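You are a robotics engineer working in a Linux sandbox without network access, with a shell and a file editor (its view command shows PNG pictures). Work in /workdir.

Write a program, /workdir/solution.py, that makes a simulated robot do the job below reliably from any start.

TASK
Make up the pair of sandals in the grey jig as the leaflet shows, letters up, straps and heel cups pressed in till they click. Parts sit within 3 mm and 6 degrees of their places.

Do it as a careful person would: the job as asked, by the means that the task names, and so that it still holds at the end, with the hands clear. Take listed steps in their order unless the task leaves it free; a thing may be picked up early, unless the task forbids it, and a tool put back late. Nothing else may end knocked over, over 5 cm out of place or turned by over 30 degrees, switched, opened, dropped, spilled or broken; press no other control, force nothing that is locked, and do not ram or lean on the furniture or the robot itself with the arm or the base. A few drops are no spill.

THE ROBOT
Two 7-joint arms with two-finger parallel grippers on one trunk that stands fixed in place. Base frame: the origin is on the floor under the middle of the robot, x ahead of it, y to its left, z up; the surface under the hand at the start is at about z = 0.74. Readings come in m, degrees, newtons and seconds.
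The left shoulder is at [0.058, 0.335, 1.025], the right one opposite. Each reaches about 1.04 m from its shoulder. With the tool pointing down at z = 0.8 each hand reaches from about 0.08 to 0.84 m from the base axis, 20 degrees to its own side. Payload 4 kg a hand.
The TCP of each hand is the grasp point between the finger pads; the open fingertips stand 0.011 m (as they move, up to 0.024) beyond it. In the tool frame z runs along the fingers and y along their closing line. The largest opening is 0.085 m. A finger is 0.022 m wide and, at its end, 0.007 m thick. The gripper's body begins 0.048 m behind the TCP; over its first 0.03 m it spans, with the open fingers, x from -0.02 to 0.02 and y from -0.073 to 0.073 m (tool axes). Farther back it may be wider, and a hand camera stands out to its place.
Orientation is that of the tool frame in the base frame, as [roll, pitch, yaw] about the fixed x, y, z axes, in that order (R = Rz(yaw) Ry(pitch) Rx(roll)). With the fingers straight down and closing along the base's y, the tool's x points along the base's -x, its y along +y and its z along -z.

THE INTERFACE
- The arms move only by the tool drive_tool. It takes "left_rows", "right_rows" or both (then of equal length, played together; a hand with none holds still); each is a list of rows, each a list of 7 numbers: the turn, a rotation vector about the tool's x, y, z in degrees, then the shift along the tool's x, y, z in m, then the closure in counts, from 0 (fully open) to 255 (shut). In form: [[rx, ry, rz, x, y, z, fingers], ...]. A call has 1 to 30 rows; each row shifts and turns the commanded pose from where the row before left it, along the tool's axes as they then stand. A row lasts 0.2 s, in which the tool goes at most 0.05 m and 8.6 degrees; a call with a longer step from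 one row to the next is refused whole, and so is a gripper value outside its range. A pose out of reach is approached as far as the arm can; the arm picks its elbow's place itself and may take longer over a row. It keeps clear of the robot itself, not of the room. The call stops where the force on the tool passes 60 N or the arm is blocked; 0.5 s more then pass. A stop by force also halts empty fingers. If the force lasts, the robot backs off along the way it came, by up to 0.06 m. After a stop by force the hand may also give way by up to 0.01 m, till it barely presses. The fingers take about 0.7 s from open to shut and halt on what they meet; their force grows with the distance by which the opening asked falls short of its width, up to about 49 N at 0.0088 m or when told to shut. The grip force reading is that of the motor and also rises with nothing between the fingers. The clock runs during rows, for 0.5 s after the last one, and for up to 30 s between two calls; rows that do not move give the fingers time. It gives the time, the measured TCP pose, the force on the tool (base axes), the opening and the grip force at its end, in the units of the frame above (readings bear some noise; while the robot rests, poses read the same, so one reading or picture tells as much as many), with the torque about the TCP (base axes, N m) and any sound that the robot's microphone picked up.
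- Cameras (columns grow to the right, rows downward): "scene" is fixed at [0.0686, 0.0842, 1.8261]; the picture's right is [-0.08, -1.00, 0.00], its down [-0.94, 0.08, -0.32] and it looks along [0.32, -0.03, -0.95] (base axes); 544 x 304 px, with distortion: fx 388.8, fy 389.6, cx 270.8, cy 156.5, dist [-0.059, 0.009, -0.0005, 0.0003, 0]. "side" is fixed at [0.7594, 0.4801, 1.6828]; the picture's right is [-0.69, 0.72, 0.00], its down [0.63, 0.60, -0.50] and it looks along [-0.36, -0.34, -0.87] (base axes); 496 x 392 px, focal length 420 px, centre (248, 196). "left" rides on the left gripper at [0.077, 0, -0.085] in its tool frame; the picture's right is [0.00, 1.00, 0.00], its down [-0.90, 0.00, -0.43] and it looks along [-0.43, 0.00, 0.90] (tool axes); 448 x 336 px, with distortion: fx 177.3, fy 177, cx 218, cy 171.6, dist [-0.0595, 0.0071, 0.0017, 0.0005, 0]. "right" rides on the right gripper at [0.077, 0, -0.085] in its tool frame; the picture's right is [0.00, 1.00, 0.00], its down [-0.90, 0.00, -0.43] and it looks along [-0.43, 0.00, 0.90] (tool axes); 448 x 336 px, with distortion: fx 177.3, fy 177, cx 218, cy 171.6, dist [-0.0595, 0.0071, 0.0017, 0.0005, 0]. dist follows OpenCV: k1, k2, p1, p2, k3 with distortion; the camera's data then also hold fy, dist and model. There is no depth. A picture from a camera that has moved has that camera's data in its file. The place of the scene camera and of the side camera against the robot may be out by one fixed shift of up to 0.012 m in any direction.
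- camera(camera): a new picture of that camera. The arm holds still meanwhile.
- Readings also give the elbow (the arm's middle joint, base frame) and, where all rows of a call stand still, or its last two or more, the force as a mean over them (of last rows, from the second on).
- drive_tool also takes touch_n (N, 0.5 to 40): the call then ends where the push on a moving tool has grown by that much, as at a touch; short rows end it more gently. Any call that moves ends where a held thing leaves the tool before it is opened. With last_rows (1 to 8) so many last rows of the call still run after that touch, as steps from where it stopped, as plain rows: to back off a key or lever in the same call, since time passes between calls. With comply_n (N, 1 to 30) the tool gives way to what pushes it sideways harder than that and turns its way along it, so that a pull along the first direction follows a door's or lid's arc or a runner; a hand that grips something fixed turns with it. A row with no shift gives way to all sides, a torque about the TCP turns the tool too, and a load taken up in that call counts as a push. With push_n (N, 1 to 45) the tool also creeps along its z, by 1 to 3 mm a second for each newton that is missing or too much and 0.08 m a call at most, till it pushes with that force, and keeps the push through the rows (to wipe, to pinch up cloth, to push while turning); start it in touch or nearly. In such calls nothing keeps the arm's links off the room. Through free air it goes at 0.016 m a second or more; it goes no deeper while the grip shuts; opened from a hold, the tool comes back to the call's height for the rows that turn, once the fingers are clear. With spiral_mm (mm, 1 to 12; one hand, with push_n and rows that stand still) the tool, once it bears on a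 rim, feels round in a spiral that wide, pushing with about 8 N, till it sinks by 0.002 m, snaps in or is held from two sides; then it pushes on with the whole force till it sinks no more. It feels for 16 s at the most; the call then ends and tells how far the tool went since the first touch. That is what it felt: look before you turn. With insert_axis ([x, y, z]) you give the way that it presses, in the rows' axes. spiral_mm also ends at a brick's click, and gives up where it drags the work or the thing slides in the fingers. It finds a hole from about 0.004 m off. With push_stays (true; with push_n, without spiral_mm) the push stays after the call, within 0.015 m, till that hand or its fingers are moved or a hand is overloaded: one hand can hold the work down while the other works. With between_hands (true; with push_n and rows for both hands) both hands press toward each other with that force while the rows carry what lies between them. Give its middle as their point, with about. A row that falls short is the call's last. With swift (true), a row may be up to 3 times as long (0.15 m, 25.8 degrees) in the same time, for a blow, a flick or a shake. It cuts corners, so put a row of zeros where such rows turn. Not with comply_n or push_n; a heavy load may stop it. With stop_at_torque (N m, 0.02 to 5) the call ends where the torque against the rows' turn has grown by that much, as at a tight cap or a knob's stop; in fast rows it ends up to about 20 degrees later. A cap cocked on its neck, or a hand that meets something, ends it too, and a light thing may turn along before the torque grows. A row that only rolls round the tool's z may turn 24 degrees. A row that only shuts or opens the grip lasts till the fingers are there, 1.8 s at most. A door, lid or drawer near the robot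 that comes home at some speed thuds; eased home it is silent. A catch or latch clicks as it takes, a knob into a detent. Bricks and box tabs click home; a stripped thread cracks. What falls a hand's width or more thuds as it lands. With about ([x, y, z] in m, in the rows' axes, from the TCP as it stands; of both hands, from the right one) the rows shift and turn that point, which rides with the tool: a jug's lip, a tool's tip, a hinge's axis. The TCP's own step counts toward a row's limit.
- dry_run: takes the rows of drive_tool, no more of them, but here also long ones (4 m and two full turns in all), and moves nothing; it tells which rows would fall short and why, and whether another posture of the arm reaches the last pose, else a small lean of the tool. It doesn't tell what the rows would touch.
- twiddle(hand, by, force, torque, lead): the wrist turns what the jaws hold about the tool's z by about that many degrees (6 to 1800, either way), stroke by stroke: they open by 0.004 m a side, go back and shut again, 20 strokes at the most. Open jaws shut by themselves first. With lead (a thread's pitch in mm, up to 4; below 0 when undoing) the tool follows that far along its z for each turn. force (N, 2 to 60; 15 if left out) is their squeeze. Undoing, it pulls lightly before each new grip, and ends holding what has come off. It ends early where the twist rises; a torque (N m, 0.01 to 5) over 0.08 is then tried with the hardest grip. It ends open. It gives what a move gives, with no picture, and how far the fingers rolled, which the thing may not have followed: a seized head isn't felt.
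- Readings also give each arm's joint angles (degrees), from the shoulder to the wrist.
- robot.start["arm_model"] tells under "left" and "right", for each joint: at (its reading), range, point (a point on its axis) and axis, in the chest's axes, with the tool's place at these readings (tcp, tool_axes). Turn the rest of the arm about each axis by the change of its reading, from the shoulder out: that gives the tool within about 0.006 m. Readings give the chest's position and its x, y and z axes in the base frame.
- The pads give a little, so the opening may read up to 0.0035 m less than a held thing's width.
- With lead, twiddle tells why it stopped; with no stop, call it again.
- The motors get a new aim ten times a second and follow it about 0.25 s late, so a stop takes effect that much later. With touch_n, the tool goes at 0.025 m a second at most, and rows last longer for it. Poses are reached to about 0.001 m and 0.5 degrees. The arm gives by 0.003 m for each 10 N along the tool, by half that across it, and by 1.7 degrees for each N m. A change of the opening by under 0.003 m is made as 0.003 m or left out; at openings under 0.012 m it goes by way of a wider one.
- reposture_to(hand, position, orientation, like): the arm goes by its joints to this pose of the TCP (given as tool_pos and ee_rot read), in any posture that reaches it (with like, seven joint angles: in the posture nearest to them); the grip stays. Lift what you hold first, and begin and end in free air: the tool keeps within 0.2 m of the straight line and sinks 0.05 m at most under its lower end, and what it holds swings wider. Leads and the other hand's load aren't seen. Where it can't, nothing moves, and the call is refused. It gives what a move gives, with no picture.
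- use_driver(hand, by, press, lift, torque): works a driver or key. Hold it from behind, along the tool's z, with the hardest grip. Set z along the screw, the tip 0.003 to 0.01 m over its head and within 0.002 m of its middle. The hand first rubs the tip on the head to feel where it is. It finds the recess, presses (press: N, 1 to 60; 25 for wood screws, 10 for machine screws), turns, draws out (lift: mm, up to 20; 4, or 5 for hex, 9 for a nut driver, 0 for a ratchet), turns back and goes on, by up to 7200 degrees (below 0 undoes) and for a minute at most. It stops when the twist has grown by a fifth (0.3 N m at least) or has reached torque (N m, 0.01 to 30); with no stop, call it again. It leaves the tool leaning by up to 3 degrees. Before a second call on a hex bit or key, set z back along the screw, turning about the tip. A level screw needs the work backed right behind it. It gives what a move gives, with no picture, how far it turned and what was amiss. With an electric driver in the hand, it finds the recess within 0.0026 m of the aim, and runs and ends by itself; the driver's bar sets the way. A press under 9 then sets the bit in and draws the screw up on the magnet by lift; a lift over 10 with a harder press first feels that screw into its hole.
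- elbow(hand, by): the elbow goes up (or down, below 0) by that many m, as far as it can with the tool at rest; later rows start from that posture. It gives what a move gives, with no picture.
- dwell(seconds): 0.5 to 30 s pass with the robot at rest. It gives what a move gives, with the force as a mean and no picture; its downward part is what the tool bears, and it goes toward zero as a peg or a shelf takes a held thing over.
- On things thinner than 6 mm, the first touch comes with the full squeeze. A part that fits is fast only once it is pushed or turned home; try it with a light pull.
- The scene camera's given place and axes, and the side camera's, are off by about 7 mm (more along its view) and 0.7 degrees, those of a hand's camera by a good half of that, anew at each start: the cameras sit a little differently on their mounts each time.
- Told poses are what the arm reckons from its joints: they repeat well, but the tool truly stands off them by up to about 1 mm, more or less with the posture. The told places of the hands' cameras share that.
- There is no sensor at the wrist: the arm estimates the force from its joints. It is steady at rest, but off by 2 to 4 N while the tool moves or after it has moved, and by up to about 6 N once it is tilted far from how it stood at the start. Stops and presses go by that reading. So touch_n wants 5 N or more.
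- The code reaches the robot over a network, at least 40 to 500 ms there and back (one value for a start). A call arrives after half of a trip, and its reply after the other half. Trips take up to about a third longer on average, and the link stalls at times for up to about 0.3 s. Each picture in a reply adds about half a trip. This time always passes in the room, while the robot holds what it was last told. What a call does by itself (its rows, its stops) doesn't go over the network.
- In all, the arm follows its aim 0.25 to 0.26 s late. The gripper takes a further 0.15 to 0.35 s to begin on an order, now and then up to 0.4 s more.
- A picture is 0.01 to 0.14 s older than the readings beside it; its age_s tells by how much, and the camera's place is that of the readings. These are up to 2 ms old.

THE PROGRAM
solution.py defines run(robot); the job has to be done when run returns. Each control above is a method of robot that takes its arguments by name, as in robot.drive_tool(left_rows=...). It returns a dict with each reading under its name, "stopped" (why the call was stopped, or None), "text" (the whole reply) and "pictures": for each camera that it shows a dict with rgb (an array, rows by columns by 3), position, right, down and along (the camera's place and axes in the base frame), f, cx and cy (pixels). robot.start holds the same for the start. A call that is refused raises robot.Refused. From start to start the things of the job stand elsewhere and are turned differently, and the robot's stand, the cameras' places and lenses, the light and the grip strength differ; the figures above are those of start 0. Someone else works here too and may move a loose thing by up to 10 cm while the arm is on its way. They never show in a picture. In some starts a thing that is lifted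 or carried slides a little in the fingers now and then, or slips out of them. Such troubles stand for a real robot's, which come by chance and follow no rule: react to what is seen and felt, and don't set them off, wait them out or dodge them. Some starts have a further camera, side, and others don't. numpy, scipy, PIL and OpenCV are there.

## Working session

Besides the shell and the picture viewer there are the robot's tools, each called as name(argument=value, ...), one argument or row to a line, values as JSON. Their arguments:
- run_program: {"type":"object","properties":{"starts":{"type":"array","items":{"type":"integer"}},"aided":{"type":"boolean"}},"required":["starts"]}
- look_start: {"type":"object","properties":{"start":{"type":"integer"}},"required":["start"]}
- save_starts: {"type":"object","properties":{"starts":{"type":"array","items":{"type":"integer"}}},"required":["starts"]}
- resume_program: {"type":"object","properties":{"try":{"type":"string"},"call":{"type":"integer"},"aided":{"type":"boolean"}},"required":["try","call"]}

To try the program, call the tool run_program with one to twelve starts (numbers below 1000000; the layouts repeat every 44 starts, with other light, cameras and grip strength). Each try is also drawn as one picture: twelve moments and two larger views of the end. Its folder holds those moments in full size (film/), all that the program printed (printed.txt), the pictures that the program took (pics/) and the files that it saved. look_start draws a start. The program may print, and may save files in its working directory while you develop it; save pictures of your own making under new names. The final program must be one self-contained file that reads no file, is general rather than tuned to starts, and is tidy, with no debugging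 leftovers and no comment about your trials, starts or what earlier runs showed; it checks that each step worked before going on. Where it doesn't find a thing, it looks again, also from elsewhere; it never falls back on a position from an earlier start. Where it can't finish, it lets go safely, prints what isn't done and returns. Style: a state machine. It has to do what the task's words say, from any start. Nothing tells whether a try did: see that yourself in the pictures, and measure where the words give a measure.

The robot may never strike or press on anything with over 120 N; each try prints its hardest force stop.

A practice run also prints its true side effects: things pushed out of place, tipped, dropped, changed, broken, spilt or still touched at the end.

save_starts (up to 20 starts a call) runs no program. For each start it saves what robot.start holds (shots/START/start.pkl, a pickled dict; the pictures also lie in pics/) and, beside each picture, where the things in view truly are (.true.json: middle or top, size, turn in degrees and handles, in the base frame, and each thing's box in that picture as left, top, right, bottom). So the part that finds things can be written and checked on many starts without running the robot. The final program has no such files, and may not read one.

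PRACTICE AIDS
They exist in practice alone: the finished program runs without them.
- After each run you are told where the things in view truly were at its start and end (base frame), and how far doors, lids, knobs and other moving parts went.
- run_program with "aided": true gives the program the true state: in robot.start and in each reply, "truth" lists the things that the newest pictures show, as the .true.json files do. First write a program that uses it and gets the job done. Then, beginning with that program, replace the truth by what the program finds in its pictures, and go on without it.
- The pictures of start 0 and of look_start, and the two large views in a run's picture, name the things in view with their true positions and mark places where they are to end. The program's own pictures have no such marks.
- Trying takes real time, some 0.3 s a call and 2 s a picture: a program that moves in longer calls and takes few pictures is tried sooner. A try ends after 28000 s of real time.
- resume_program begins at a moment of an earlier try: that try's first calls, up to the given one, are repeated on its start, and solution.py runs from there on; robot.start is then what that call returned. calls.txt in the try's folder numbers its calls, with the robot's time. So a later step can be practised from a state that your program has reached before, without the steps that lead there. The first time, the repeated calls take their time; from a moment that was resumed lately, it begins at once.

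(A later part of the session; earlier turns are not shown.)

```bash
cd /workdir; cat src/50_arm.py src/60_plan.py
```

```text
# ---------------------------------------------------------------- the arms

SHOULDER = np.array([58.0, 335.0, 1025.0])
UPPER_ARM, FOREARM, WRIST_TO_TOOL = 421.0, 314.0, 309.0
NEAREST, FARTHEST = 250.0, 722.0  # from the shoulder to the wrist
DOWN = turn(X, 180)  # fingers down, the camera on the far side
REST = np.array([330.0, 540.0, 1040.0])
REST_JOINTS = [-105, 20, -80, 100, 20, 76, 35]


def swing_and_heading(pose):
    """A tool's turn, split into the swing of its fingers from straight down and its heading."""
    swing = unit(np.cross(-Z, pose[:3, 2])) * angle_between(-Z, pose[:3, 2])
    level = turn(-swing) @ pose
    return swing, np.degrees(np.arctan2(level[1, 0], level[0, 0]))


def sweep(start, end, long_way):
    """Tool poses on the straight line to the end; the heading goes the short or the long way round."""
    (swing, heading), (end_swing, end_heading) = swing_and_heading(start), swing_and_heading(end)
    change = wrapped(end_heading - heading)
    change -= long_way * np.copysign(360, change)
    count = int(max(abs(change) / 36, length(end_swing - swing) / 36, length((end - start)[:3, 3]) / 120)) + 1
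    return [shift(start[:3, 3] + share * (end - start)[:3, 3]) @ turn(swing + share * (end_swing - swing))
            @ turn(Z, heading + share * change) @ DOWN for share in np.arange(1, count + 1) / count]


def in_steps(start, poses, stride, degrees):
    """The way through the poses, cut into steps no longer than these."""
    steps = []
    for end in poses:
        way, rotation = (end - start)[:3, 3], rotation_vector(inverse(start) @ end)
        count = int(max(length(way) / stride, length(rotation) / degrees)) + 1
        steps += [shift(share * way) @ start @ turn(share * rotation) for share in np.arange(1, count + 1) / count]
        start = end
    return steps


def row(step, opening):
    """A step of the tool and an opening of its fingers, as the robot takes them."""
    return np.r_[rotation_vector(step), step[:3, 3] / 1000, 255 * (1 - opening / OPEN)].tolist()


class Arm:
    """One arm with its gripper and camera."""

    def __init__(self, robot, hand):
        self.robot, self.hand, self.camera = robot, hand, Camera()
        self.shoulder = SHOULDER * (1, SIDE[hand], 1)
        self.asked_opening, self.bias, self.clicked = OPEN, np.zeros(3), False
        self.note(robot.start)

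    def note(self, reply):
        self.reply = reply
        self.position = 1000 * np.array(reply[f"{self.hand}_tool_pos"])
        axes = Rotation.from_euler("xyz", reply[f"{self.hand}_ee_rot"], degrees=True).as_matrix()
        self.tool_in_base = frame(*axes.T, self.position + self.bias)
        self.opening = 1000 * reply[f"{self.hand}_width"]
        self.twist = -SIDE[self.hand] * reply[f"{self.hand}_joint angles"][6]
        self.clicked |= "snap" in reply["text"] or "click" in reply["text"]

    @property
    def pose(self):
        return inverse(self.camera.bench) @ self.tool_in_base

    @property
    def holds(self):
        return self.reply[f"{self.hand}_grasp_force"] > 3 and self.opening > 0.4

    @property
    def resting_pose(self):
        return inverse(self.camera.bench) @ shift(REST * (1, SIDE[self.hand], 1)) @ DOWN

    def rest(self):
        """Goes out of the other arm's way, into a posture far from the joints' ends."""
        position = REST * (1, SIDE[self.hand], 1) / 1000
        self.note(self.robot.reposture_to(hand=self.hand, position=position.tolist(), orientation=[180, 0, 0],
                                          like=REST_JOINTS))

    def look(self):
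        view = View(self.robot.camera(camera=self.hand)["pictures"][self.hand], self.camera, self.opening)
        self.tool_in_base = view.tool_in_base
        self.bias = view.tool_in_base[:3, 3] - self.position
        return view

    def posture(self, tools):
        """For tool poses, with the elbow up and a little out: how far the wrist is from the
        shoulder, how far it is bent and how far the hand is twisted."""
        tools = self.camera.bench @ tools
        way = tools[..., :3, 3] - WRIST_TO_TOOL * tools[..., :3, 2] - self.shoulder
        span, along = length(way)[..., None], unit(way)
        level = unit(np.cross(Z, along))
        elbow_side = unit(np.cross(along, level) + 0.6 * SIDE[self.hand] * level)
        cosine = np.clip((span ** 2 + FOREARM ** 2 - UPPER_ARM ** 2) / (2 * span * FOREARM), -1, 1)
        forearm = cosine * along - np.sqrt(1 - cosine ** 2) * elbow_side
        x, y, z = np.moveaxis(np.sum(tools[..., :3, :3] * forearm[..., None], axis=-2), -1, 0)
        return span[..., 0], np.degrees(np.arccos(np.clip(z, -1, 1))), np.degrees(np.arctan2(y, x))

    def strain(self, tools):
        """How awkward tool poses are: 0 for easy ones, infinite for those out of reach."""
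        span, bend, twist = self.posture(tools)
        strain = (np.interp(span, (NEAREST, 320, 670, FARTHEST), (1, 0, 0, 1)) + np.interp(bend, (95, 115), (0, 1))
                  + np.interp(np.abs(twist), (0, 140, 180), (0, 0.1, 0.5)))
        return np.where((span > NEAREST) & (span < FARTHEST) & (bend < 115), strain, np.inf)

    def within_reach(self, tool):
        """The tool pose, moved level toward or away from the shoulder as far as need be."""
        way = moved(tool, -WRIST_TO_TOOL * Z) - moved(inverse(self.camera.bench), self.shoulder)
        level, farthest = way * (1, 1, 0), np.sqrt(max(FARTHEST ** 2 - way[2] ** 2, NEAREST ** 2))
        return shift(unit(level) * np.clip(length(level), NEAREST, farthest) - level) @ tool

    def rows(self, poses):
        return [row(inverse(a) @ b, self.asked_opening) for a, b in zip([self.pose, *poses], poses)]

    def can_follow(self, poses):
        try:
            return "every row is in reach" in self.robot.dry_run(**{f"{self.hand}_rows": self.rows(poses)})["text"]
        except self.robot.Refused:
            return False

    def drive(self, rows, **options):
        for first in range(0, len(rows), 30):
            self.note(self.robot.drive_tool(**{f"{self.hand}_rows": rows[first:first + 30]}, **options))
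            if self.reply["stopped"]:
                return False
        return True

    def follow(self, poses, stride=45, **options):
        """Moves the tool through the poses; tells whether it went all the way unstopped."""
        return self.drive(self.rows(in_steps(self.pose, poses, stride, 8)), **options)

    def feel(self, poses, touch):
        """Moves slowly through the poses, one by one, up to a touch; gives the distance left."""
        for pose in poses:
            if not self.follow([pose], stride=3, touch_n=touch):
                break
        return length((self.pose - poses[-1])[:3, 3])

    def stay(self, rows, **options):
        return self.drive([row(ORIGIN, self.asked_opening)] * rows, **options)

    def grip(self, opening):
        """Sets the fingers; they open slowly from what they hold, lest it spring away."""
        if opening != self.asked_opening:
            letting_go = self.holds and opening > self.opening
            stages = np.arange(self.opening, opening, 4) if letting_go else []
            self.asked_opening = float(opening)
            self.drive([row(ORIGIN, stage) for stage in [*stages] + [opening] * (2 if opening > self.opening else 4)])


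# ---------------------------------------------------------------- planning

STANDOFF = 30.0
STEEPEST_TILT = 62.0
TIP_ROOM, BODY_ROOM = 0.7, 3.0


@lru_cache(maxsize=None)
def hand_points(opening):
    """Points on the fingertips, and sparser ones on the rest of the hand."""
    def skin(limits, pitch):
        points = lattice(limits, pitch)
        return points[~within(limits, points)]
    boxes = gripper_boxes(opening)
    tips = np.vstack([skin(limits, 4.4) for limits in boxes[:TIP_BOXES]])
    tips = tips[(tips[:, 2] > fingertip(opening) - 9) | (np.abs(tips[:, 0]) > 7)]
    return tips, np.vstack([skin(limits, 16 if limits[0, 2] > -200 else 40) for limits in boxes[TIP_BOXES:]])


def hand_room(relief, tools, openings, margin=1, body=True):
    """For each tool pose, how far the hand could sink before it comes too close to anything."""
    openings = np.broadcast_to(np.round(np.minimum(openings, OPEN)), len(tools))
    room = np.zeros(len(tools))
    for opening in np.unique(openings):
        some, (tips, rest) = openings == opening, hand_points(opening)
        room[some] = relief.room(tools[some], tips, margin) - TIP_ROOM
        if body:
            room[some] = np.minimum(room[some], relief.room(tools[some], rest, 8) - BODY_ROOM)
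    return room


@lru_cache(maxsize=None)
def grasps_of(shape):
    """All the ways to hold a shape: tool poses in its frame, widths between the pads and costs."""
    grasps = []
    for pinch in shape.pinches:
        sideways = unit(np.cross(Z, pinch.axis)) if abs(pinch.axis[2]) < 0.999 else X
        base = frame(sideways, pinch.axis, np.cross(sideways, pinch.axis), np.mean(pinch.patch, axis=0))
        for pitch in pinch.pitches:
            pose = base @ turn(Y, pitch)
            patch, cloud = moved(inverse(pose), pinch.patch), moved(inverse(pose), shape.cloud)
            for aside in pinch.asides:
                lane = cloud[np.abs(cloud[:, 0] - aside) < PAD_HALF_WIDTH + 0.5]
                for depth in (-0.5, 0.7, 1.7, 2.7, 3.7, 5, 6.5, 9):
                    inset = np.minimum(PAD_HALF_WIDTH - np.abs(patch[:, 0] - aside), depth - patch[:, 2])
                    cover = np.clip(inset / 2 + 0.25, 0, 1).mean()
                    ys = lane[lane[:, 2] < depth + 0.5, 1]
                    held, others = ys[np.abs(ys) < pinch.reach], ys[np.abs(ys) >= pinch.reach]
                    if cover > 0.35 and len(held) and np.all(np.abs(others) > pinch.reach + 4 + FINGER_THICKNESS):
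                        width = np.ptp(held)
                        tool = pose @ shift(aside, held.min() + width / 2, depth - fingertip(width))
                        cost = pinch.cost + 1.6 * (1 - cover) + 0.03 * abs(aside)
                        grasps += [(tool, width, cost), (tool @ turn(Z, 180), width, cost)]
    return tuple(np.array(column) for column in zip(*grasps))


def tilt_cost(fingers_up):
    """What it costs to tilt the tool so that its fingers have this upward part."""
    tilt = np.degrees(np.arccos(np.clip(-fingers_up, -1, 1)))
    return np.where(tilt < STEEPEST_TILT, 0.003 * tilt + 0.5 * (tilt / 60) ** 2, np.inf)


@dataclass
class Plan:
    """How a part is to be taken to a goal."""
    arm: Arm
    goal: np.ndarray  # the part's pose there
    grasp: np.ndarray  # the tool's pose in the part's frame
    width: float
    opening: float
    drop: float  # how far above the goal the part is let go
    cost: float

    @property
    def release(self):
        return shift(Z * self.drop) @ self.goal @ self.grasp


class Planner:
    """Plans the moving of one part among all the others."""

    def __init__(self, scene, part, arms, failures, without=None):
        self.part, self.shape, self.arms, self.failures = part, part.shape, arms, failures
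        self.relief = scene.relief(part, without)

    def effort(self, arm, tools):
        """What tool poses cost the arm, the more the nearer they are to ones that have failed."""
        effort = arm.strain(tools) + 0.003 * np.maximum(0, -SIDE[arm.hand] * tools[:, 1, 3])
        for failed in (pose for culprit, pose in self.failures if culprit is arm):
            alike = np.sum(tools[:, :3, :3] * failed[:3, :3], axis=(1, 2)) > 1 + 2 * np.cos(np.radians(20))
            effort += 1.0 * (alike & (length(tools[:, :3, 3] - failed[:3, 3]) < 30))
        return effort

    def pickups(self, pose, goals, like):
        """The best grasps that are free where the part lies: poses, widths, openings and costs."""
        grasps, widths, costs = grasps_of(self.shape)
        ups = np.unique(np.round(goals[:, 2, :3], 2), axis=0)
        costs = costs + tilt_cost(grasps[:, :3, 2] @ pose[2, :3]) + tilt_cost(grasps[:, :3, 2] @ ups.T).min(axis=1)
        if like is not None:
            costs = costs + np.interp(length(rotation_vector(inverse(like) @ pose @ grasps)), (8, 180), (0, 6))
        index = np.flatnonzero(np.isfinite(costs))
        index = index[hand_room(self.relief, pose @ grasps[index], widths[index], body=False) > 0]
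        gaps = np.repeat((12.0, 6.0), len(index))
        index = np.tile(index, 2)
        tools, openings = pose @ grasps[index], np.minimum(widths[index] + gaps, OPEN)
        costs = costs[index] + 0.4 * (gaps < 10)
        for margin, penalty in ((1, np.inf), (2, 0.5), (4, 0.3)):
            costs[hand_room(self.relief, tools, openings, margin, body=False) < 0] += penalty
        best = np.argsort(costs)[:min(1200, np.isfinite(costs).sum())]
        for back in (0, STANDOFF):
            best = best[hand_room(self.relief, tools[best] @ shift(0, 0, -back), openings[best]) > 0]
        best = best[:400]
        return grasps[index[best]], widths[index[best]], openings[best], costs[best]

    def deliver(self, pickups, pose, goals, most_drop):
        """The best plan that takes the part from the pose to one of the goals by one of the pickups."""
        grasps, widths, openings, costs = pickups
        plans = []
        for arm in self.arms if len(grasps) else ():
            which, where = np.indices((len(grasps), len(goals))).reshape(2, -1)
            starts, ends = pose @ grasps, goals[where] @ grasps[which]
            totals = ((costs + self.effort(arm, starts))[which] + self.effort(arm, ends)
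                      + np.where(np.isfinite(tilt_cost(ends[:, 2, 2])), 0, np.inf)
                      + np.abs(arm.posture(starts)[2][which] - arm.posture(ends)[2]) / 700)
            best = np.argsort(totals)[:min(800, np.isfinite(totals).sum())]
            which, where, ends, totals = which[best], where[best], ends[best], totals[best]
            drops = -np.minimum.reduce([hand_room(self.relief, ends, openings[which], 2), np.zeros(len(best)),
                                        hand_room(self.relief, ends, widths[which] - self.shape.give, 2, False)])
            totals += np.where(drops < most_drop, 0.6 * drops / most_drop, np.inf)
            if np.isfinite(totals).any():
                i = totals.argmin()
                plans.append(Plan(arm, goals[where[i]], grasps[which[i]], widths[which[i]], openings[which[i]],
                                  drops[i], totals[i]))
        return min(plans, key=lambda plan: plan.cost, default=None)

    def plan(self, pose, goal, most_drop, like=None, pickups=None):
        """The best plan from the pose to the goal, or None; like is a tool pose to keep close to."""
        goals = goal @ self.shape.symmetries
        return self.deliver(pickups or self.pickups(pose, goals, like), pose, goals, most_drop)

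    def free_rests(self):
        """Poses in which a sole would lie on a free pair of rests, each with a cost."""
        spots = [shift(50, y, 20) for y in REST_ROWS]
        return [(length(spot[:3, 3] - self.part.centre) / 900, spot) for spot in spots
                if self.relief.room(spot, self.shape.cloud, 6) > -0.5]

    def free_spots(self):
        """Poses in which the part would lie flat on a free spot off the jig, each with a cost."""
        heights = self.relief.heights
        even = (cv2.morphologyEx(heights, cv2.MORPH_GRADIENT, np.ones((3, 3), np.uint8)) == 0).astype(np.uint8)
        allowed = Relief(boxes=[BENCH_TOP, JIG], floor=-1).heights == 0
        freedom = cv2.distanceTransform(even * allowed, cv2.DIST_L2, 5)
        spots = lattice(BENCH_TOP * (1, 1, 0), 5)
        spots = spots[freedom[self.relief.cells(spots)] > 14]
        spots[:, 2] = self.relief.under(spots)
        found = []
        for heading in range(0, 1 if isinstance(self.shape, Cushion) else 360, 30):
            lying = turn(Z, heading) @ self.shape.lying @ shift(-self.shape.centre)
            outline = moved(lying, thinned(self.shape.vertices, 4))
            margins = freedom[self.relief.cells(spots[:, None] + outline)].min(axis=1)
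            costs = np.where(margins > 4, 0.04 * np.maximum(0, 20 - margins), np.inf)
            costs += length(spots - self.part.centre) / 900 + length(spots) / 1500
            for _ in range(5):
                if np.isfinite(costs).any():
                    spot = spots[costs.argmin()]
                    found.append((costs.min(), shift(spot - Z * outline[:, 2].min()) @ lying))
                    costs[length(spots - spot) < 60] = np.inf
        return sorted(found, key=lambda pair: pair[0])

    def parking(self, step=None, held=None, away=0):
        """The best plan that lays the part down at least that far away, if possible so that the
        step can go on from there. Its cost includes that of the step."""
        spots = self.free_rests() if isinstance(self.shape, Sole) else self.free_spots()
        spots = [(cost, spot) for cost, spot in spots if self.shape.difference(spot, self.part.pose)[0] > away]
        if not spots:
            return None
        most_drop = self.shape.parking_drop + (10 if held else 0)
        pickups = held or self.pickups(self.part.pose, spots[0][1] @ self.shape.symmetries, None)
        for i, (cost, spot) in enumerate(spots):
            onward = step and i < 36 and self.plan(spot, step.goal, step.most_drop)
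            spots[i] = cost + (onward.cost if onward else 6), spot
        plans = []
        for cost, spot in sorted(spots, key=lambda pair: pair[0]):
            plan = len(plans) < 6 and self.plan(self.part.pose, spot, most_drop, pickups=pickups)
            if plan:
                plan.cost += cost
                plans.append(plan)
        return min(plans, key=lambda plan: plan.cost, default=None)


def routes(arm, start, end, relief, load=None):
    """The two ways, by the sense in which the hand turns, from one tool pose up, over everything
    and down to another; the likelier one first. The load is points in the tool's frame."""
    twist = arm.twist if start is None else arm.posture(start)[2]
    start = arm.pose if start is None else start
    change = wrapped(swing_and_heading(end)[1] - swing_and_heading(start)[1])
    likely = abs(arm.posture(end)[2] - twist - change) > 180
    for long_way in (likely, not likely):
        poses = [start, *map(arm.within_reach, sweep(start, end, long_way)[:-1]), end]
        samples = np.array(in_steps(start, poses, 10, 4))
        room = hand_room(relief, samples, arm.opening, 8)
        if load is not None:
            room = np.minimum(room, relief.room(samples, load, 8))
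        cruise = np.max(samples[:, 2, 3] + 12 - room, where=room < 12, initial=-np.inf)
        yield [shift(Z * max(0, cruise - pose[2, 3])) @ pose for pose in poses] + [end]
```

```bash
cd /workdir; cat src/70_job.py dev/trace.py
```

```text
# ---------------------------------------------------------------- the job

@dataclass(eq=False)
class Step:
    """One part's place on one sandal."""
    side: str
    name: str
    goal: np.ndarray
    depth: float  # how far the part sinks from where its guides begin
    least_drop: float  # how far above its place it is let go
    most_drop: float
    forces: tuple  # with which it is pressed, one after the other, till it is home
    clicks: bool
    part: Part = None
    tries: int = 0
    presses: int = 0  # since its part was last picked up

    def __str__(self):
        return f"{self.name.removeprefix(self.side + ' ')} of the {self.side} sandal"

    def has_begun(self, part):
        """Whether the part sits in its guides, so that it only needs pressing."""
        offset = inverse(self.goal) @ part.shape.twin(part.pose, self.goal)
        lead = moved(offset, (0, 0, part.shape.vertices[:, 2].min() / 2))
        return (length(lead[:2]) < 3.5 and offset[2, 3] < max(self.depth - 2.5, self.least_drop)
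                and length(rotation_vector(offset)) < 500 / part.shape.radius)


def leaflet_steps():
    """The steps in the leaflet's order. The table gives the name, x and z of the place, and the rest."""
    pegged = 32, 18, 0, 10, (22, 34, 45), True
    table = [("{} outsole", 0, 12, 12, 0, 6.5, (10, 22), False),
             ("{} midsole", 0, 18, 13, 0, 3.5, (10, 22), False),
             ("{} footbed", 0, 24, 7, 0, 3, (10, 22), False),
             ("cushion", Sole.CUSHION_HOLE, 29, 8, 9, 12, (10, 22, 34, 45), False),
             ("red strap", 46, *pegged), ("yellow strap", 13, *pegged), ("blue strap", -20, *pegged),
             ("heel cup", -44, *pegged)]
    return [Step(side, name.format(side), shift(x, SIDE[side] * SANDAL_Y, z), *rest)
            for name, x, z, *rest in table for side in HANDS]


class State(Enum):
    FIND_BENCH = auto()
    SURVEY = auto()
    CHOOSE = auto()
    APPROACH = auto()
    PICK = auto()
    CARRY = auto()
    ALIGN = auto()
    LOWER = auto()
    LAY_ASIDE = auto()
    SET_DOWN = auto()
    RELEASE = auto()
    INSPECT = auto()
    PRESS = auto()
    FINISH = auto()
    END = auto()


class Job:
    """The state machine. Each state has a method of its name, which gives the next state."""
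    MOST_TRIES = 14
    TOUCH = 10.0

    def __init__(self, robot):
        self.robot = robot
        self.arms = [Arm(robot, hand) for hand in HANDS]
        self.scene, self.steps = Scene(), leaflet_steps()
        self.surveys = 0
        self.failures = []  # arms with the tool poses at which they failed in this step
        self.arm = None  # the arm that is out over the bench
        self.part = self.plan = None  # what is being moved, and how
        self.hold = None  # its pose in the tool's frame while it is held
        self.snags = 0  # how often it has failed to go in since it was picked

    @property
    def step(self):
        return next((step for step in self.steps if step.part is None), None)

    @property
    def fitting(self):
        """Whether the plan takes the part onto the sandal rather than to a free spot."""
        return length((self.plan.goal - self.step.goal)[:3, 3]) < 10

    def run(self):
        state = State.FIND_BENCH
        while state is not State.END:
            try:
                state = getattr(self, state.name.lower())()
            except self.robot.Refused as refusal:
                print("The robot refused a call:", refusal)
                state = State.END if state is State.FINISH else State.FINISH
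        for step in self.steps:
            if step.part is None:
                print("Not done:", step)

    # ---- helpers

    def use(self, arm):
        """Makes this arm the one at work, and sends the other to its rest."""
        if self.arm not in (None, arm):
            self.travel(self.arm.resting_pose)
            self.arm.rest()
        self.arm = arm

    def load(self, hold):
        return None if hold is None else moved(hold, thinned(self.part.shape.cloud, 6))

    def travel(self, end, then=()):
        """Takes the tool over everything to a pose from which it can go on to further ones."""
        relief = self.scene.relief(None if self.hold is None else self.part)
        for route in routes(self.arm, None, end, relief, self.load(self.hold)):
            if self.arm.can_follow([*route, *then]):
                return self.arm.follow(route) and length((self.arm.pose - end)[:3, 3]) < 8
        return False

    def look_from(self, poses):
        """Pictures from those of the tool poses that can be reached, raised clear of everything."""
        views = []
        rooms = hand_room(self.scene.relief(), np.array(poses), OPEN, 8)
        for pose, room in zip(poses, rooms):
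            if self.travel(self.arm.within_reach(shift(Z * max(0, 13 - room)) @ pose)):
                self.arm.grip(OPEN)
                views.append(self.arm.look())
        return views

    def tour(self, arm):
        """Pictures of the arm's half of the bench; each survey takes them from other places."""
        self.use(arm)
        side, variant = SIDE[arm.hand], self.surveys % 3
        heading, sideways, height = ((0, 0, 235), (-40, 40, 215), (40, -35, 260))[variant]
        stations = [(-60, y, 0) for y in (450, 260, 70)] + [(80, y, 15) for y in (70, 260, 450)]
        return self.look_from([shift(x, side * (y + sideways), height) @ turn(Y, -tilt) @ turn(Z, side * heading)
                               @ DOWN @ shift(-CAMERA_MOUNT[:3, 3]) for x, y, tilt in stations])

    def look_around(self, poses, place):
        """Finds the loose parts about a place afresh."""
        views = self.look_from(poses)
        near = [part for part in self.scene.loose() if length(part.centre - place) < 60 + part.shape.radius]
        if len(views) > 1:
            self.scene.update([part for part in near if part is self.part or len(views_of(part.centre, views)) > 1], views)
        return views

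    def check_hold(self):
        """Measures how the part sits in the fingers; gives the picture, or None if they are empty."""
        if not self.arm.holds:
            return None
        view = self.arm.look()
        self.hold = fit_hold(self.part.shape, self.hold, view)
        self.part.pose = view.tool @ self.hold
        return view

    def place_of(self, step, view):
        """The step's goal as this very picture shows it, going by what the part is to rest on."""
        layers = [done for done in self.steps if done.side == step.side and done.part and isinstance(done.part.shape, Sole)]
        shape, nominal, base = (layers[-1].part.shape, layers[-1].goal, layers[-1].part) if layers else (BENCH, ORIGIN, None)
        pose, edges = fit(shape, nominal, [view], self.scene.screens(step.goal[:3, 3], base), (5, 4) + FINE, LEVEL)
        goal = pose @ inverse(nominal) @ step.goal
        return goal if edges.support() > 0.5 and length((goal - step.goal)[:3, 3]) < 5 else step.goal

    def in_the_way(self, part, goal):
        """The loose parts that lie on the part or about its goal."""
        itself, there = (Relief([Part(part.name, pose)], floor=-99) for pose in (part.pose, goal))
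        return [other for other in self.scene.loose(but=part)
                if np.sum((other.cloud[:, 2] > itself.under(other.cloud) + 3) & (itself.under(other.cloud) > 0)) > 15
                or np.any(there.under(other.cloud, 16) > 0)]

    def plan_step(self, part, without=None):
        """The plan that fits the part or, where that is easier, first lays it down afresh."""
        planner = Planner(self.scene, part, self.arms, self.failures, without)
        direct = planner.plan(part.pose, self.step.goal, self.step.most_drop)
        parking = None if direct and direct.cost < 3 else planner.parking(self.step)
        return parking if parking and (not direct or parking.cost - 0.5 < direct.cost) else direct

    def failed_at(self, tool):
        self.failures.append((self.arm, tool))

    # ---- states

    def find_bench(self):
        views = [View(self.robot.start["pictures"][arm.hand], arm.camera, arm.opening) for arm in self.arms]
        for arm in self.arms:
            arm.rest()
            views.append(arm.look())
        while self.surveys < 3:
            guess, views = guess_bench(views), []
            for arm in self.arms:
                arm.camera.bench = arm.camera.bench @ guess
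            tours = [self.tour(arm) for arm in self.arms]
            self.surveys += 1
            views = sum(tours, [])
            if all(tour and calibrate(arm.camera, tour) for arm, tour in zip(self.arms, tours)):
                self.scene.leaflet = find_leaflet(views)
                self.scene.update([], views)
                return State.CHOOSE
        print("The jig was not found.")
        return State.FINISH

    def survey(self):
        views = sum((self.tour(arm) for arm in sorted(self.arms, key=lambda arm: arm is not self.arm)), [])
        self.surveys += 1
        self.scene.update(self.scene.loose(), views)
        return State.CHOOSE

    def choose(self):
        step = self.step
        if step is None or step.tries >= self.MOST_TRIES:
            return State.FINISH
        step.tries += 1
        parts = [part for part in self.scene.named(step.name) if not part.fitted]
        for self.part in parts:
            if step.has_begun(self.part) and step.presses < 2:
                return State.PRESS
        if not parts:
            return State.SURVEY
        part = max(parts, key=lambda part: SIDE[step.side] * part.centre[1] + 999 * within(JIG * (1, 1, 9), part.centre))
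        obstacles = self.in_the_way(part, step.goal)
        if not obstacles:
            self.part, self.plan = part, self.plan_step(part)
            if self.plan:
                return State.APPROACH
            obstacles = (other for other in self.scene.loose(but=part)
                         if min(length(other.centre - [part.centre, step.goal[:3, 3]])) < 150
                         and self.plan_step(part, without=other))
        for self.part in obstacles:
            later = next(later for later in self.steps if later.name == self.part.name and later.part is None)
            self.plan = Planner(self.scene, self.part, self.arms, self.failures).parking(later, away=60)
            if self.plan:
                return State.APPROACH
        return State.SURVEY

    def approach(self):
        """Goes to the part, looks at it closely and settles the plan."""
        part, plan, before = self.part, self.plan, self.part.pose
        self.use(plan.arm)
        tool = before @ plan.grasp
        offsets = (-50, 45, -45), (-50, -45, -45), (0, 0, -STANDOFF)
        views = self.look_around([tool @ shift(offset) for offset in offsets], part.centre)
        if part not in self.scene.parts:
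            return State.SURVEY if self.scene.missing(part.name) else State.CHOOSE
        distance, angle = part.shape.difference(part.pose, before)
        if distance > 8 or angle > 25:
            return State.CHOOSE
        planner = Planner(self.scene, part, [self.arm], self.failures)
        self.plan = planner.plan(part.pose, plan.goal, self.step.most_drop if self.fitting else part.shape.parking_drop, tool)
        if not self.plan or len(views) < 2 or not self.travel(part.pose @ self.plan.grasp @ shift(0, 0, -STANDOFF)):
            self.failed_at(tool)
            return State.CHOOSE
        tool = part.pose @ self.plan.grasp
        ways = routes(self.arm, tool, self.plan.release, planner.relief, self.load(inverse(self.plan.grasp)))
        if not any(self.arm.can_follow([tool, *way]) for way in ways):
            self.failed_at(self.plan.release if self.arm.can_follow([tool]) else tool)
            return State.CHOOSE
        return State.PICK

    def pick(self):
        arm, tool = self.arm, self.part.pose @ self.plan.grasp
        arm.grip(self.plan.opening)
        arm.follow([tool @ shift(0, 0, -STANDOFF + 4)])
        if arm.feel([tool @ shift(0, 0, -12), tool], self.TOUCH) < 2.5:
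            width = self.plan.width - self.part.shape.give
            arm.grip(width - 3 if self.part.shape.give else 0)
            if arm.holds and width - 10 < arm.opening < width + 4:
                self.hold, self.snags, self.step.presses = inverse(arm.pose) @ self.part.pose, 0, 0
                self.hold[1, 3] = inverse(self.plan.grasp)[1, 3]  # the jaws have centred it
                if arm.follow([shift(Z * 25) @ arm.pose], stride=8) and self.check_hold():
                    return State.CARRY
                if arm.holds:
                    arm.feel([shift(Z * 3) @ tool], self.TOUCH)
        self.failed_at(tool)
        return State.RELEASE

    def carry(self):
        lift = self.step.depth + 6 if self.fitting else self.plan.drop + 16
        if self.travel(shift(Z * lift) @ self.plan.goal @ inverse(self.hold)):
            return State.ALIGN
        if not self.arm.holds:
            return State.RELEASE
        self.failed_at(self.plan.release)
        return State.LAY_ASIDE

    def align(self):
        """Brings the held part right over its goal, as one picture shows them both."""
        plan, relief = self.plan, self.scene.relief(self.part)
        for _ in range(4):
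            view = self.check_hold()
            if view is None:
                return State.SET_DOWN
            if self.fitting:
                plan.goal = self.part.shape.twin(self.place_of(self.step, view), self.part.pose)
            plan.grasp = inverse(self.hold)
            room = hand_room(relief, np.array([plan.goal @ plan.grasp]), self.arm.opening)[0]
            plan.drop = max(-room, self.step.least_drop if self.fitting else 0)
            if self.fitting and plan.drop > max(self.step.most_drop + 2, self.step.depth - 5):
                return State.LAY_ASIDE
            above = shift(Z * max(plan.drop + 4, self.step.depth + 4 if self.fitting else 12)) @ plan.goal
            distance, angle = self.part.shape.difference(self.part.pose, above)
            self.arm.follow([above @ plan.grasp], stride=10)
            if distance < 3.5 and angle < 2 + 100 / self.part.shape.radius ** 1.2:
                break
        return State.LOWER

    def lower(self):
        above = self.arm.pose
        short = self.arm.feel([shift(Z * (above[2, 3] - self.plan.release[2, 3] - 2)) @ self.plan.release,
                               self.plan.release], self.TOUCH)
        for _ in range(5 if self.fitting and self.step.least_drop and short < 1.5 else 0):
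            if length((self.arm.pose - self.plan.release)[:2, 3]) > 0.4:
                self.arm.follow([self.plan.release])
        if not self.fitting or short < 1.5 or self.plan.drop + short < self.step.depth - 5:
            return State.RELEASE
        self.snags += 1
        self.arm.follow([above], stride=8)
        return State.ALIGN if self.snags < 3 else State.LAY_ASIDE

    def lay_aside(self):
        """Finds a free spot for a part that cannot go where it was meant to."""
        self.snags += 1
        held = [np.array([value]) for value in (inverse(self.hold), self.plan.width, self.plan.opening, 0.0)]
        plan = self.snags < 6 and Planner(self.scene, self.part, [self.arm], self.failures).parking(held=held)
        if plan:
            self.plan = plan
            return State.CARRY
        return State.SET_DOWN

    def set_down(self):
        """Lowers what may be in the fingers onto whatever is under it."""
        if self.arm.holds:
            self.arm.feel([shift(Z * -self.arm.pose[2, 3]) @ self.arm.pose], self.TOUCH)
        return State.RELEASE

    def release(self):
        if self.hold is not None:
            self.part.pose, self.hold = self.arm.pose @ self.hold, None
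        self.arm.grip(self.plan.opening)
        self.arm.follow([self.arm.pose @ shift(0, 0, -STANDOFF)], stride=15)
        return State.INSPECT

    def inspect(self):
        """Sees where the part has come to rest."""
        place = self.part.centre
        self.look_around([shift(place + offset) @ DOWN for offset in ((-60, 45, 55), (-60, -45, 55), (-10, 0, 55))], place)
        return State.SURVEY if self.part not in self.scene.parts and self.scene.missing(self.part.name) else State.CHOOSE

    def press(self):
        """Presses the part home with the shut fingertips, and checks its height and its click."""
        step, part = self.step, self.part
        tips = DOWN @ shift(0, 0, -fingertip(0))
        first = shift(moved(part.shape.twin(part.pose, step.goal), part.shape.top)) @ tips
        home = shift(moved(step.goal, part.shape.top)) @ tips
        self.use(min(self.arms, key=lambda arm: arm.strain(home) + 2 * (arm is not self.arm)))
        arm = self.arm
        if not self.travel(shift(Z * 22) @ first, [home]):
            return State.SURVEY
        step.presses += 1
        arm.grip(0)
        arm.follow([shift(Z * 8) @ first])
        arm.feel([first, shift(Z * -4) @ home], self.TOUCH)
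        for force in step.forces:
            arm.stay(6, push_n=force)
            seated = -2 < arm.pose[2, 3] - home[2, 3] < 3.2 and (arm.clicked or not step.clicks)
            if seated:
                break
        arm.follow([shift(Z * 25) @ arm.pose], stride=15)
        if not seated:
            return State.INSPECT
        step.part, part.fitted, part.pose = part, True, step.goal
        arm.clicked, self.failures = False, []
        return State.CHOOSE

    def finish(self):
        """Sets down whatever is still held, and takes the hands away."""
        if self.hold is not None:
            self.set_down()
            self.release()
        self.use(None)
        return State.END


def run(robot):
    Job(robot).run()


# ---- development trace (not part of the final program)
import pickle as _pickle, time as _time, traceback as _tb
_LOG = open('log.txt', 'w'); _PICS = []; _EV = []; _JOB = []
np.set_printoptions(suppress=True, linewidth=220, precision=1)
def _log(*a):
    print(*a, file=_LOG, flush=True)
def _tp(p):
    s, h = swing_and_heading(p); return '%s t%.0f h%.0f' % (p[:3, 3], length(s), h)
def _pp(p):
    return '%s r%s' % (p[:3, 3], rotation_vector(p))
class _Proxy:
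    def __init__(s, r):
        s.r, s.start, s.Refused, s.n, s.t = r, r.start, r.Refused, 0, 0
    def __getattr__(s, name):
        def call(**k):
            s.n += 1
            try:
                r = getattr(s.r, name)(**k)
            except s.r.Refused as e:
                _log('     #%d %s REFUSED %s' % (s.n, name, e)); raise
            s.t = r.get('time', s.t); j = _JOB[0]
            if name == 'camera':
                h = k['camera']; a = j.arms[HANDS.index(h)]
                _PICS.append((h, dict(r['pictures'][h]), a.opening, r.get('truth'))); _log('     #%d pic %d' % (s.n, len(_PICS) - 1))
            elif name == 'dry_run':
                if 'every row is in reach' not in r['text']: _log('     #%d dry: %s' % (s.n, r['text'][:260].replace('\n', ' ')))
            else:
                h = k.get('hand') or ('left' if 'left_rows' in k else 'right'); a = j.arms[HANDS.index(h)]
                ax = Rotation.from_euler('xyz', r[h + '_ee_rot'], degrees=True).as_matrix()
                p = inverse(a.camera.bench) @ frame(*ax.T, 1000 * np.array(r[h + '_tool_pos']) + a.bias)
                known = ('time', 'left_', 'right_', 'chest', 'left joints', 'right joints')
                extra = ' | '.join(l for l in r['text'].split('\n') if l.strip() and not l.startswith(known))
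                _log('     #%d %.0fs %s %s%d %s %s w%.1f g%.0f F%s j7 %.0f %s %s' % (s.n, s.t, h[0], name[:2], len(k.get(h + '_rows', ())), {x: y for x, y in k.items() if 'rows' not in x and name == 'drive_tool'} or '',
                     _tp(p), 1000 * r[h + '_width'], r[h + '_grasp_force'], np.round(r[h + '_contact_force']), r[h + '_joint angles'][6], (r['stopped'] or '').replace('the force on the tool changed by as much as was asked', 'TOUCH')[:60], extra.replace(r['stopped'] or '~', '')[:200]))
            return r
        return call
def _wrap(name):
    f = getattr(Job, name)
    def g(self):
        t = _time.process_time(); n = len(_PICS)
        _log('%s [%s] %s' % (name.upper(), self.step, '' if self.part is None or name == 'choose' else self.part.name + ' ' + _pp(self.part.pose)))
        _EV.append((name, self.robot.n, n, [(p.name, p.pose, p.fitted) for p in self.scene.parts], self.hold))
        r = f(self)
        if name in ('choose', 'approach', 'lay_aside') and r in (State.APPROACH, State.PICK, State.CARRY):
            p = self.plan
            _log('  plan %s %s %s c%.1f w%.0f+%.0f d%.1f %s > %s' % ('FIT' if self.fitting else 'PARK', self.part.name, p.arm.hand, p.cost, p.width, p.opening - p.width, p.drop, _tp(self.part.pose @ p.grasp), _tp(p.release)))
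        if name in ('find_bench', 'survey'):
            _log('  parts', len(self.scene.parts), 'bench', self.arms[0].camera.bench[:3, 3], 'leaflet', self.scene.leaflet[:, :2].ravel())
        if _time.process_time() - t > 5: _log('  cpu %.0fs' % (_time.process_time() - t))
        return r
    setattr(Job, name, g)
for _s in State:
    if _s is not State.END: _wrap(_s.name.lower())
def _truth(part, cam):
    T = _PICS[-1][3]
    if not T: return ''
    T = T if isinstance(T, list) else sum(T.values(), [])
    c = [moved(inverse(cam.bench), 1000 * np.array(t['centre'])) for t in T if 'centre' in t and part.name.split()[-1] in t['name'] and ('strap' not in part.name or part.name in t['name'])]
    return 'err %s' % (part.centre - min(c, key=lambda x: length(x - part.centre))) if c else ''
_ch = Job.check_hold
def _check(self):
    before = self.hold; v = _ch(self)
    if v is not None: _EV.append(('hold', self.robot.n, len(_PICS) - 1, [(self.part.name, before, False)], self.hold))
    if v is None: _log('  hold LOST')
    else:
        d = self.hold @ inverse(before); c = moved(before, self.part.shape.centre)
        _log('  hold sup %.2f slid %s rot %s -> %s %s' % (v.edges(self.part.shape, v.tool @ np.diag([1, v.opening / (v.opening + self.part.shape.give), 1, 1]) @ self.hold, 2).support(), moved(d, c) - c, rotation_vector(d), _pp(self.part.pose), _truth(self.part, self.arm.camera)))
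    return v
Job.check_hold = _check
_po = Job.place_of
def _place(self, step, view):
    g = _po(self, step, view); _log('  goal off', _pp(inverse(step.goal) @ g)); return g
Job.place_of = _place
_rf = Scene.refit
def _refit(self, part, views):
    before = part.pose; ok = _rf(self, part, views); vs = views_of(part.centre, views)
    sup = Edges.joined([v.edges(part.shape, part.pose, 2, self.screens(part.centre, part)) for v in vs]).support() if vs else 0
    _log('  refit %s %s sup %.2f n%d moved %.1f/%.0f -> %s %s' % (part.name, ok, sup, len(vs), *part.shape.difference(part.pose, before), _pp(part.pose), _truth(part, views[-1].camera) if views else '')); return ok
Scene.refit = _refit
_print = print
def print(*a, **k):
    _print(*a, **{'file': _LOG, **k})
def run(robot):
    robot = _Proxy(robot); job = Job(robot); _JOB.append(job)
    try:
        job.run()
    except Exception:
        _log(_tb.format_exc()); _print(_tb.format_exc()[-600:])
    finally:
        _print('LEFT:', job.step, 'pics', len(_PICS), 'time', robot.t, 'cpu', round(_time.process_time()), 'tries', [s.tries for s in job.steps])
        _pickle.dump((_PICS, _EV, {a.hand: a.camera.__dict__ for a in job.arms}), open('dump.pkl', 'wb'))
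```

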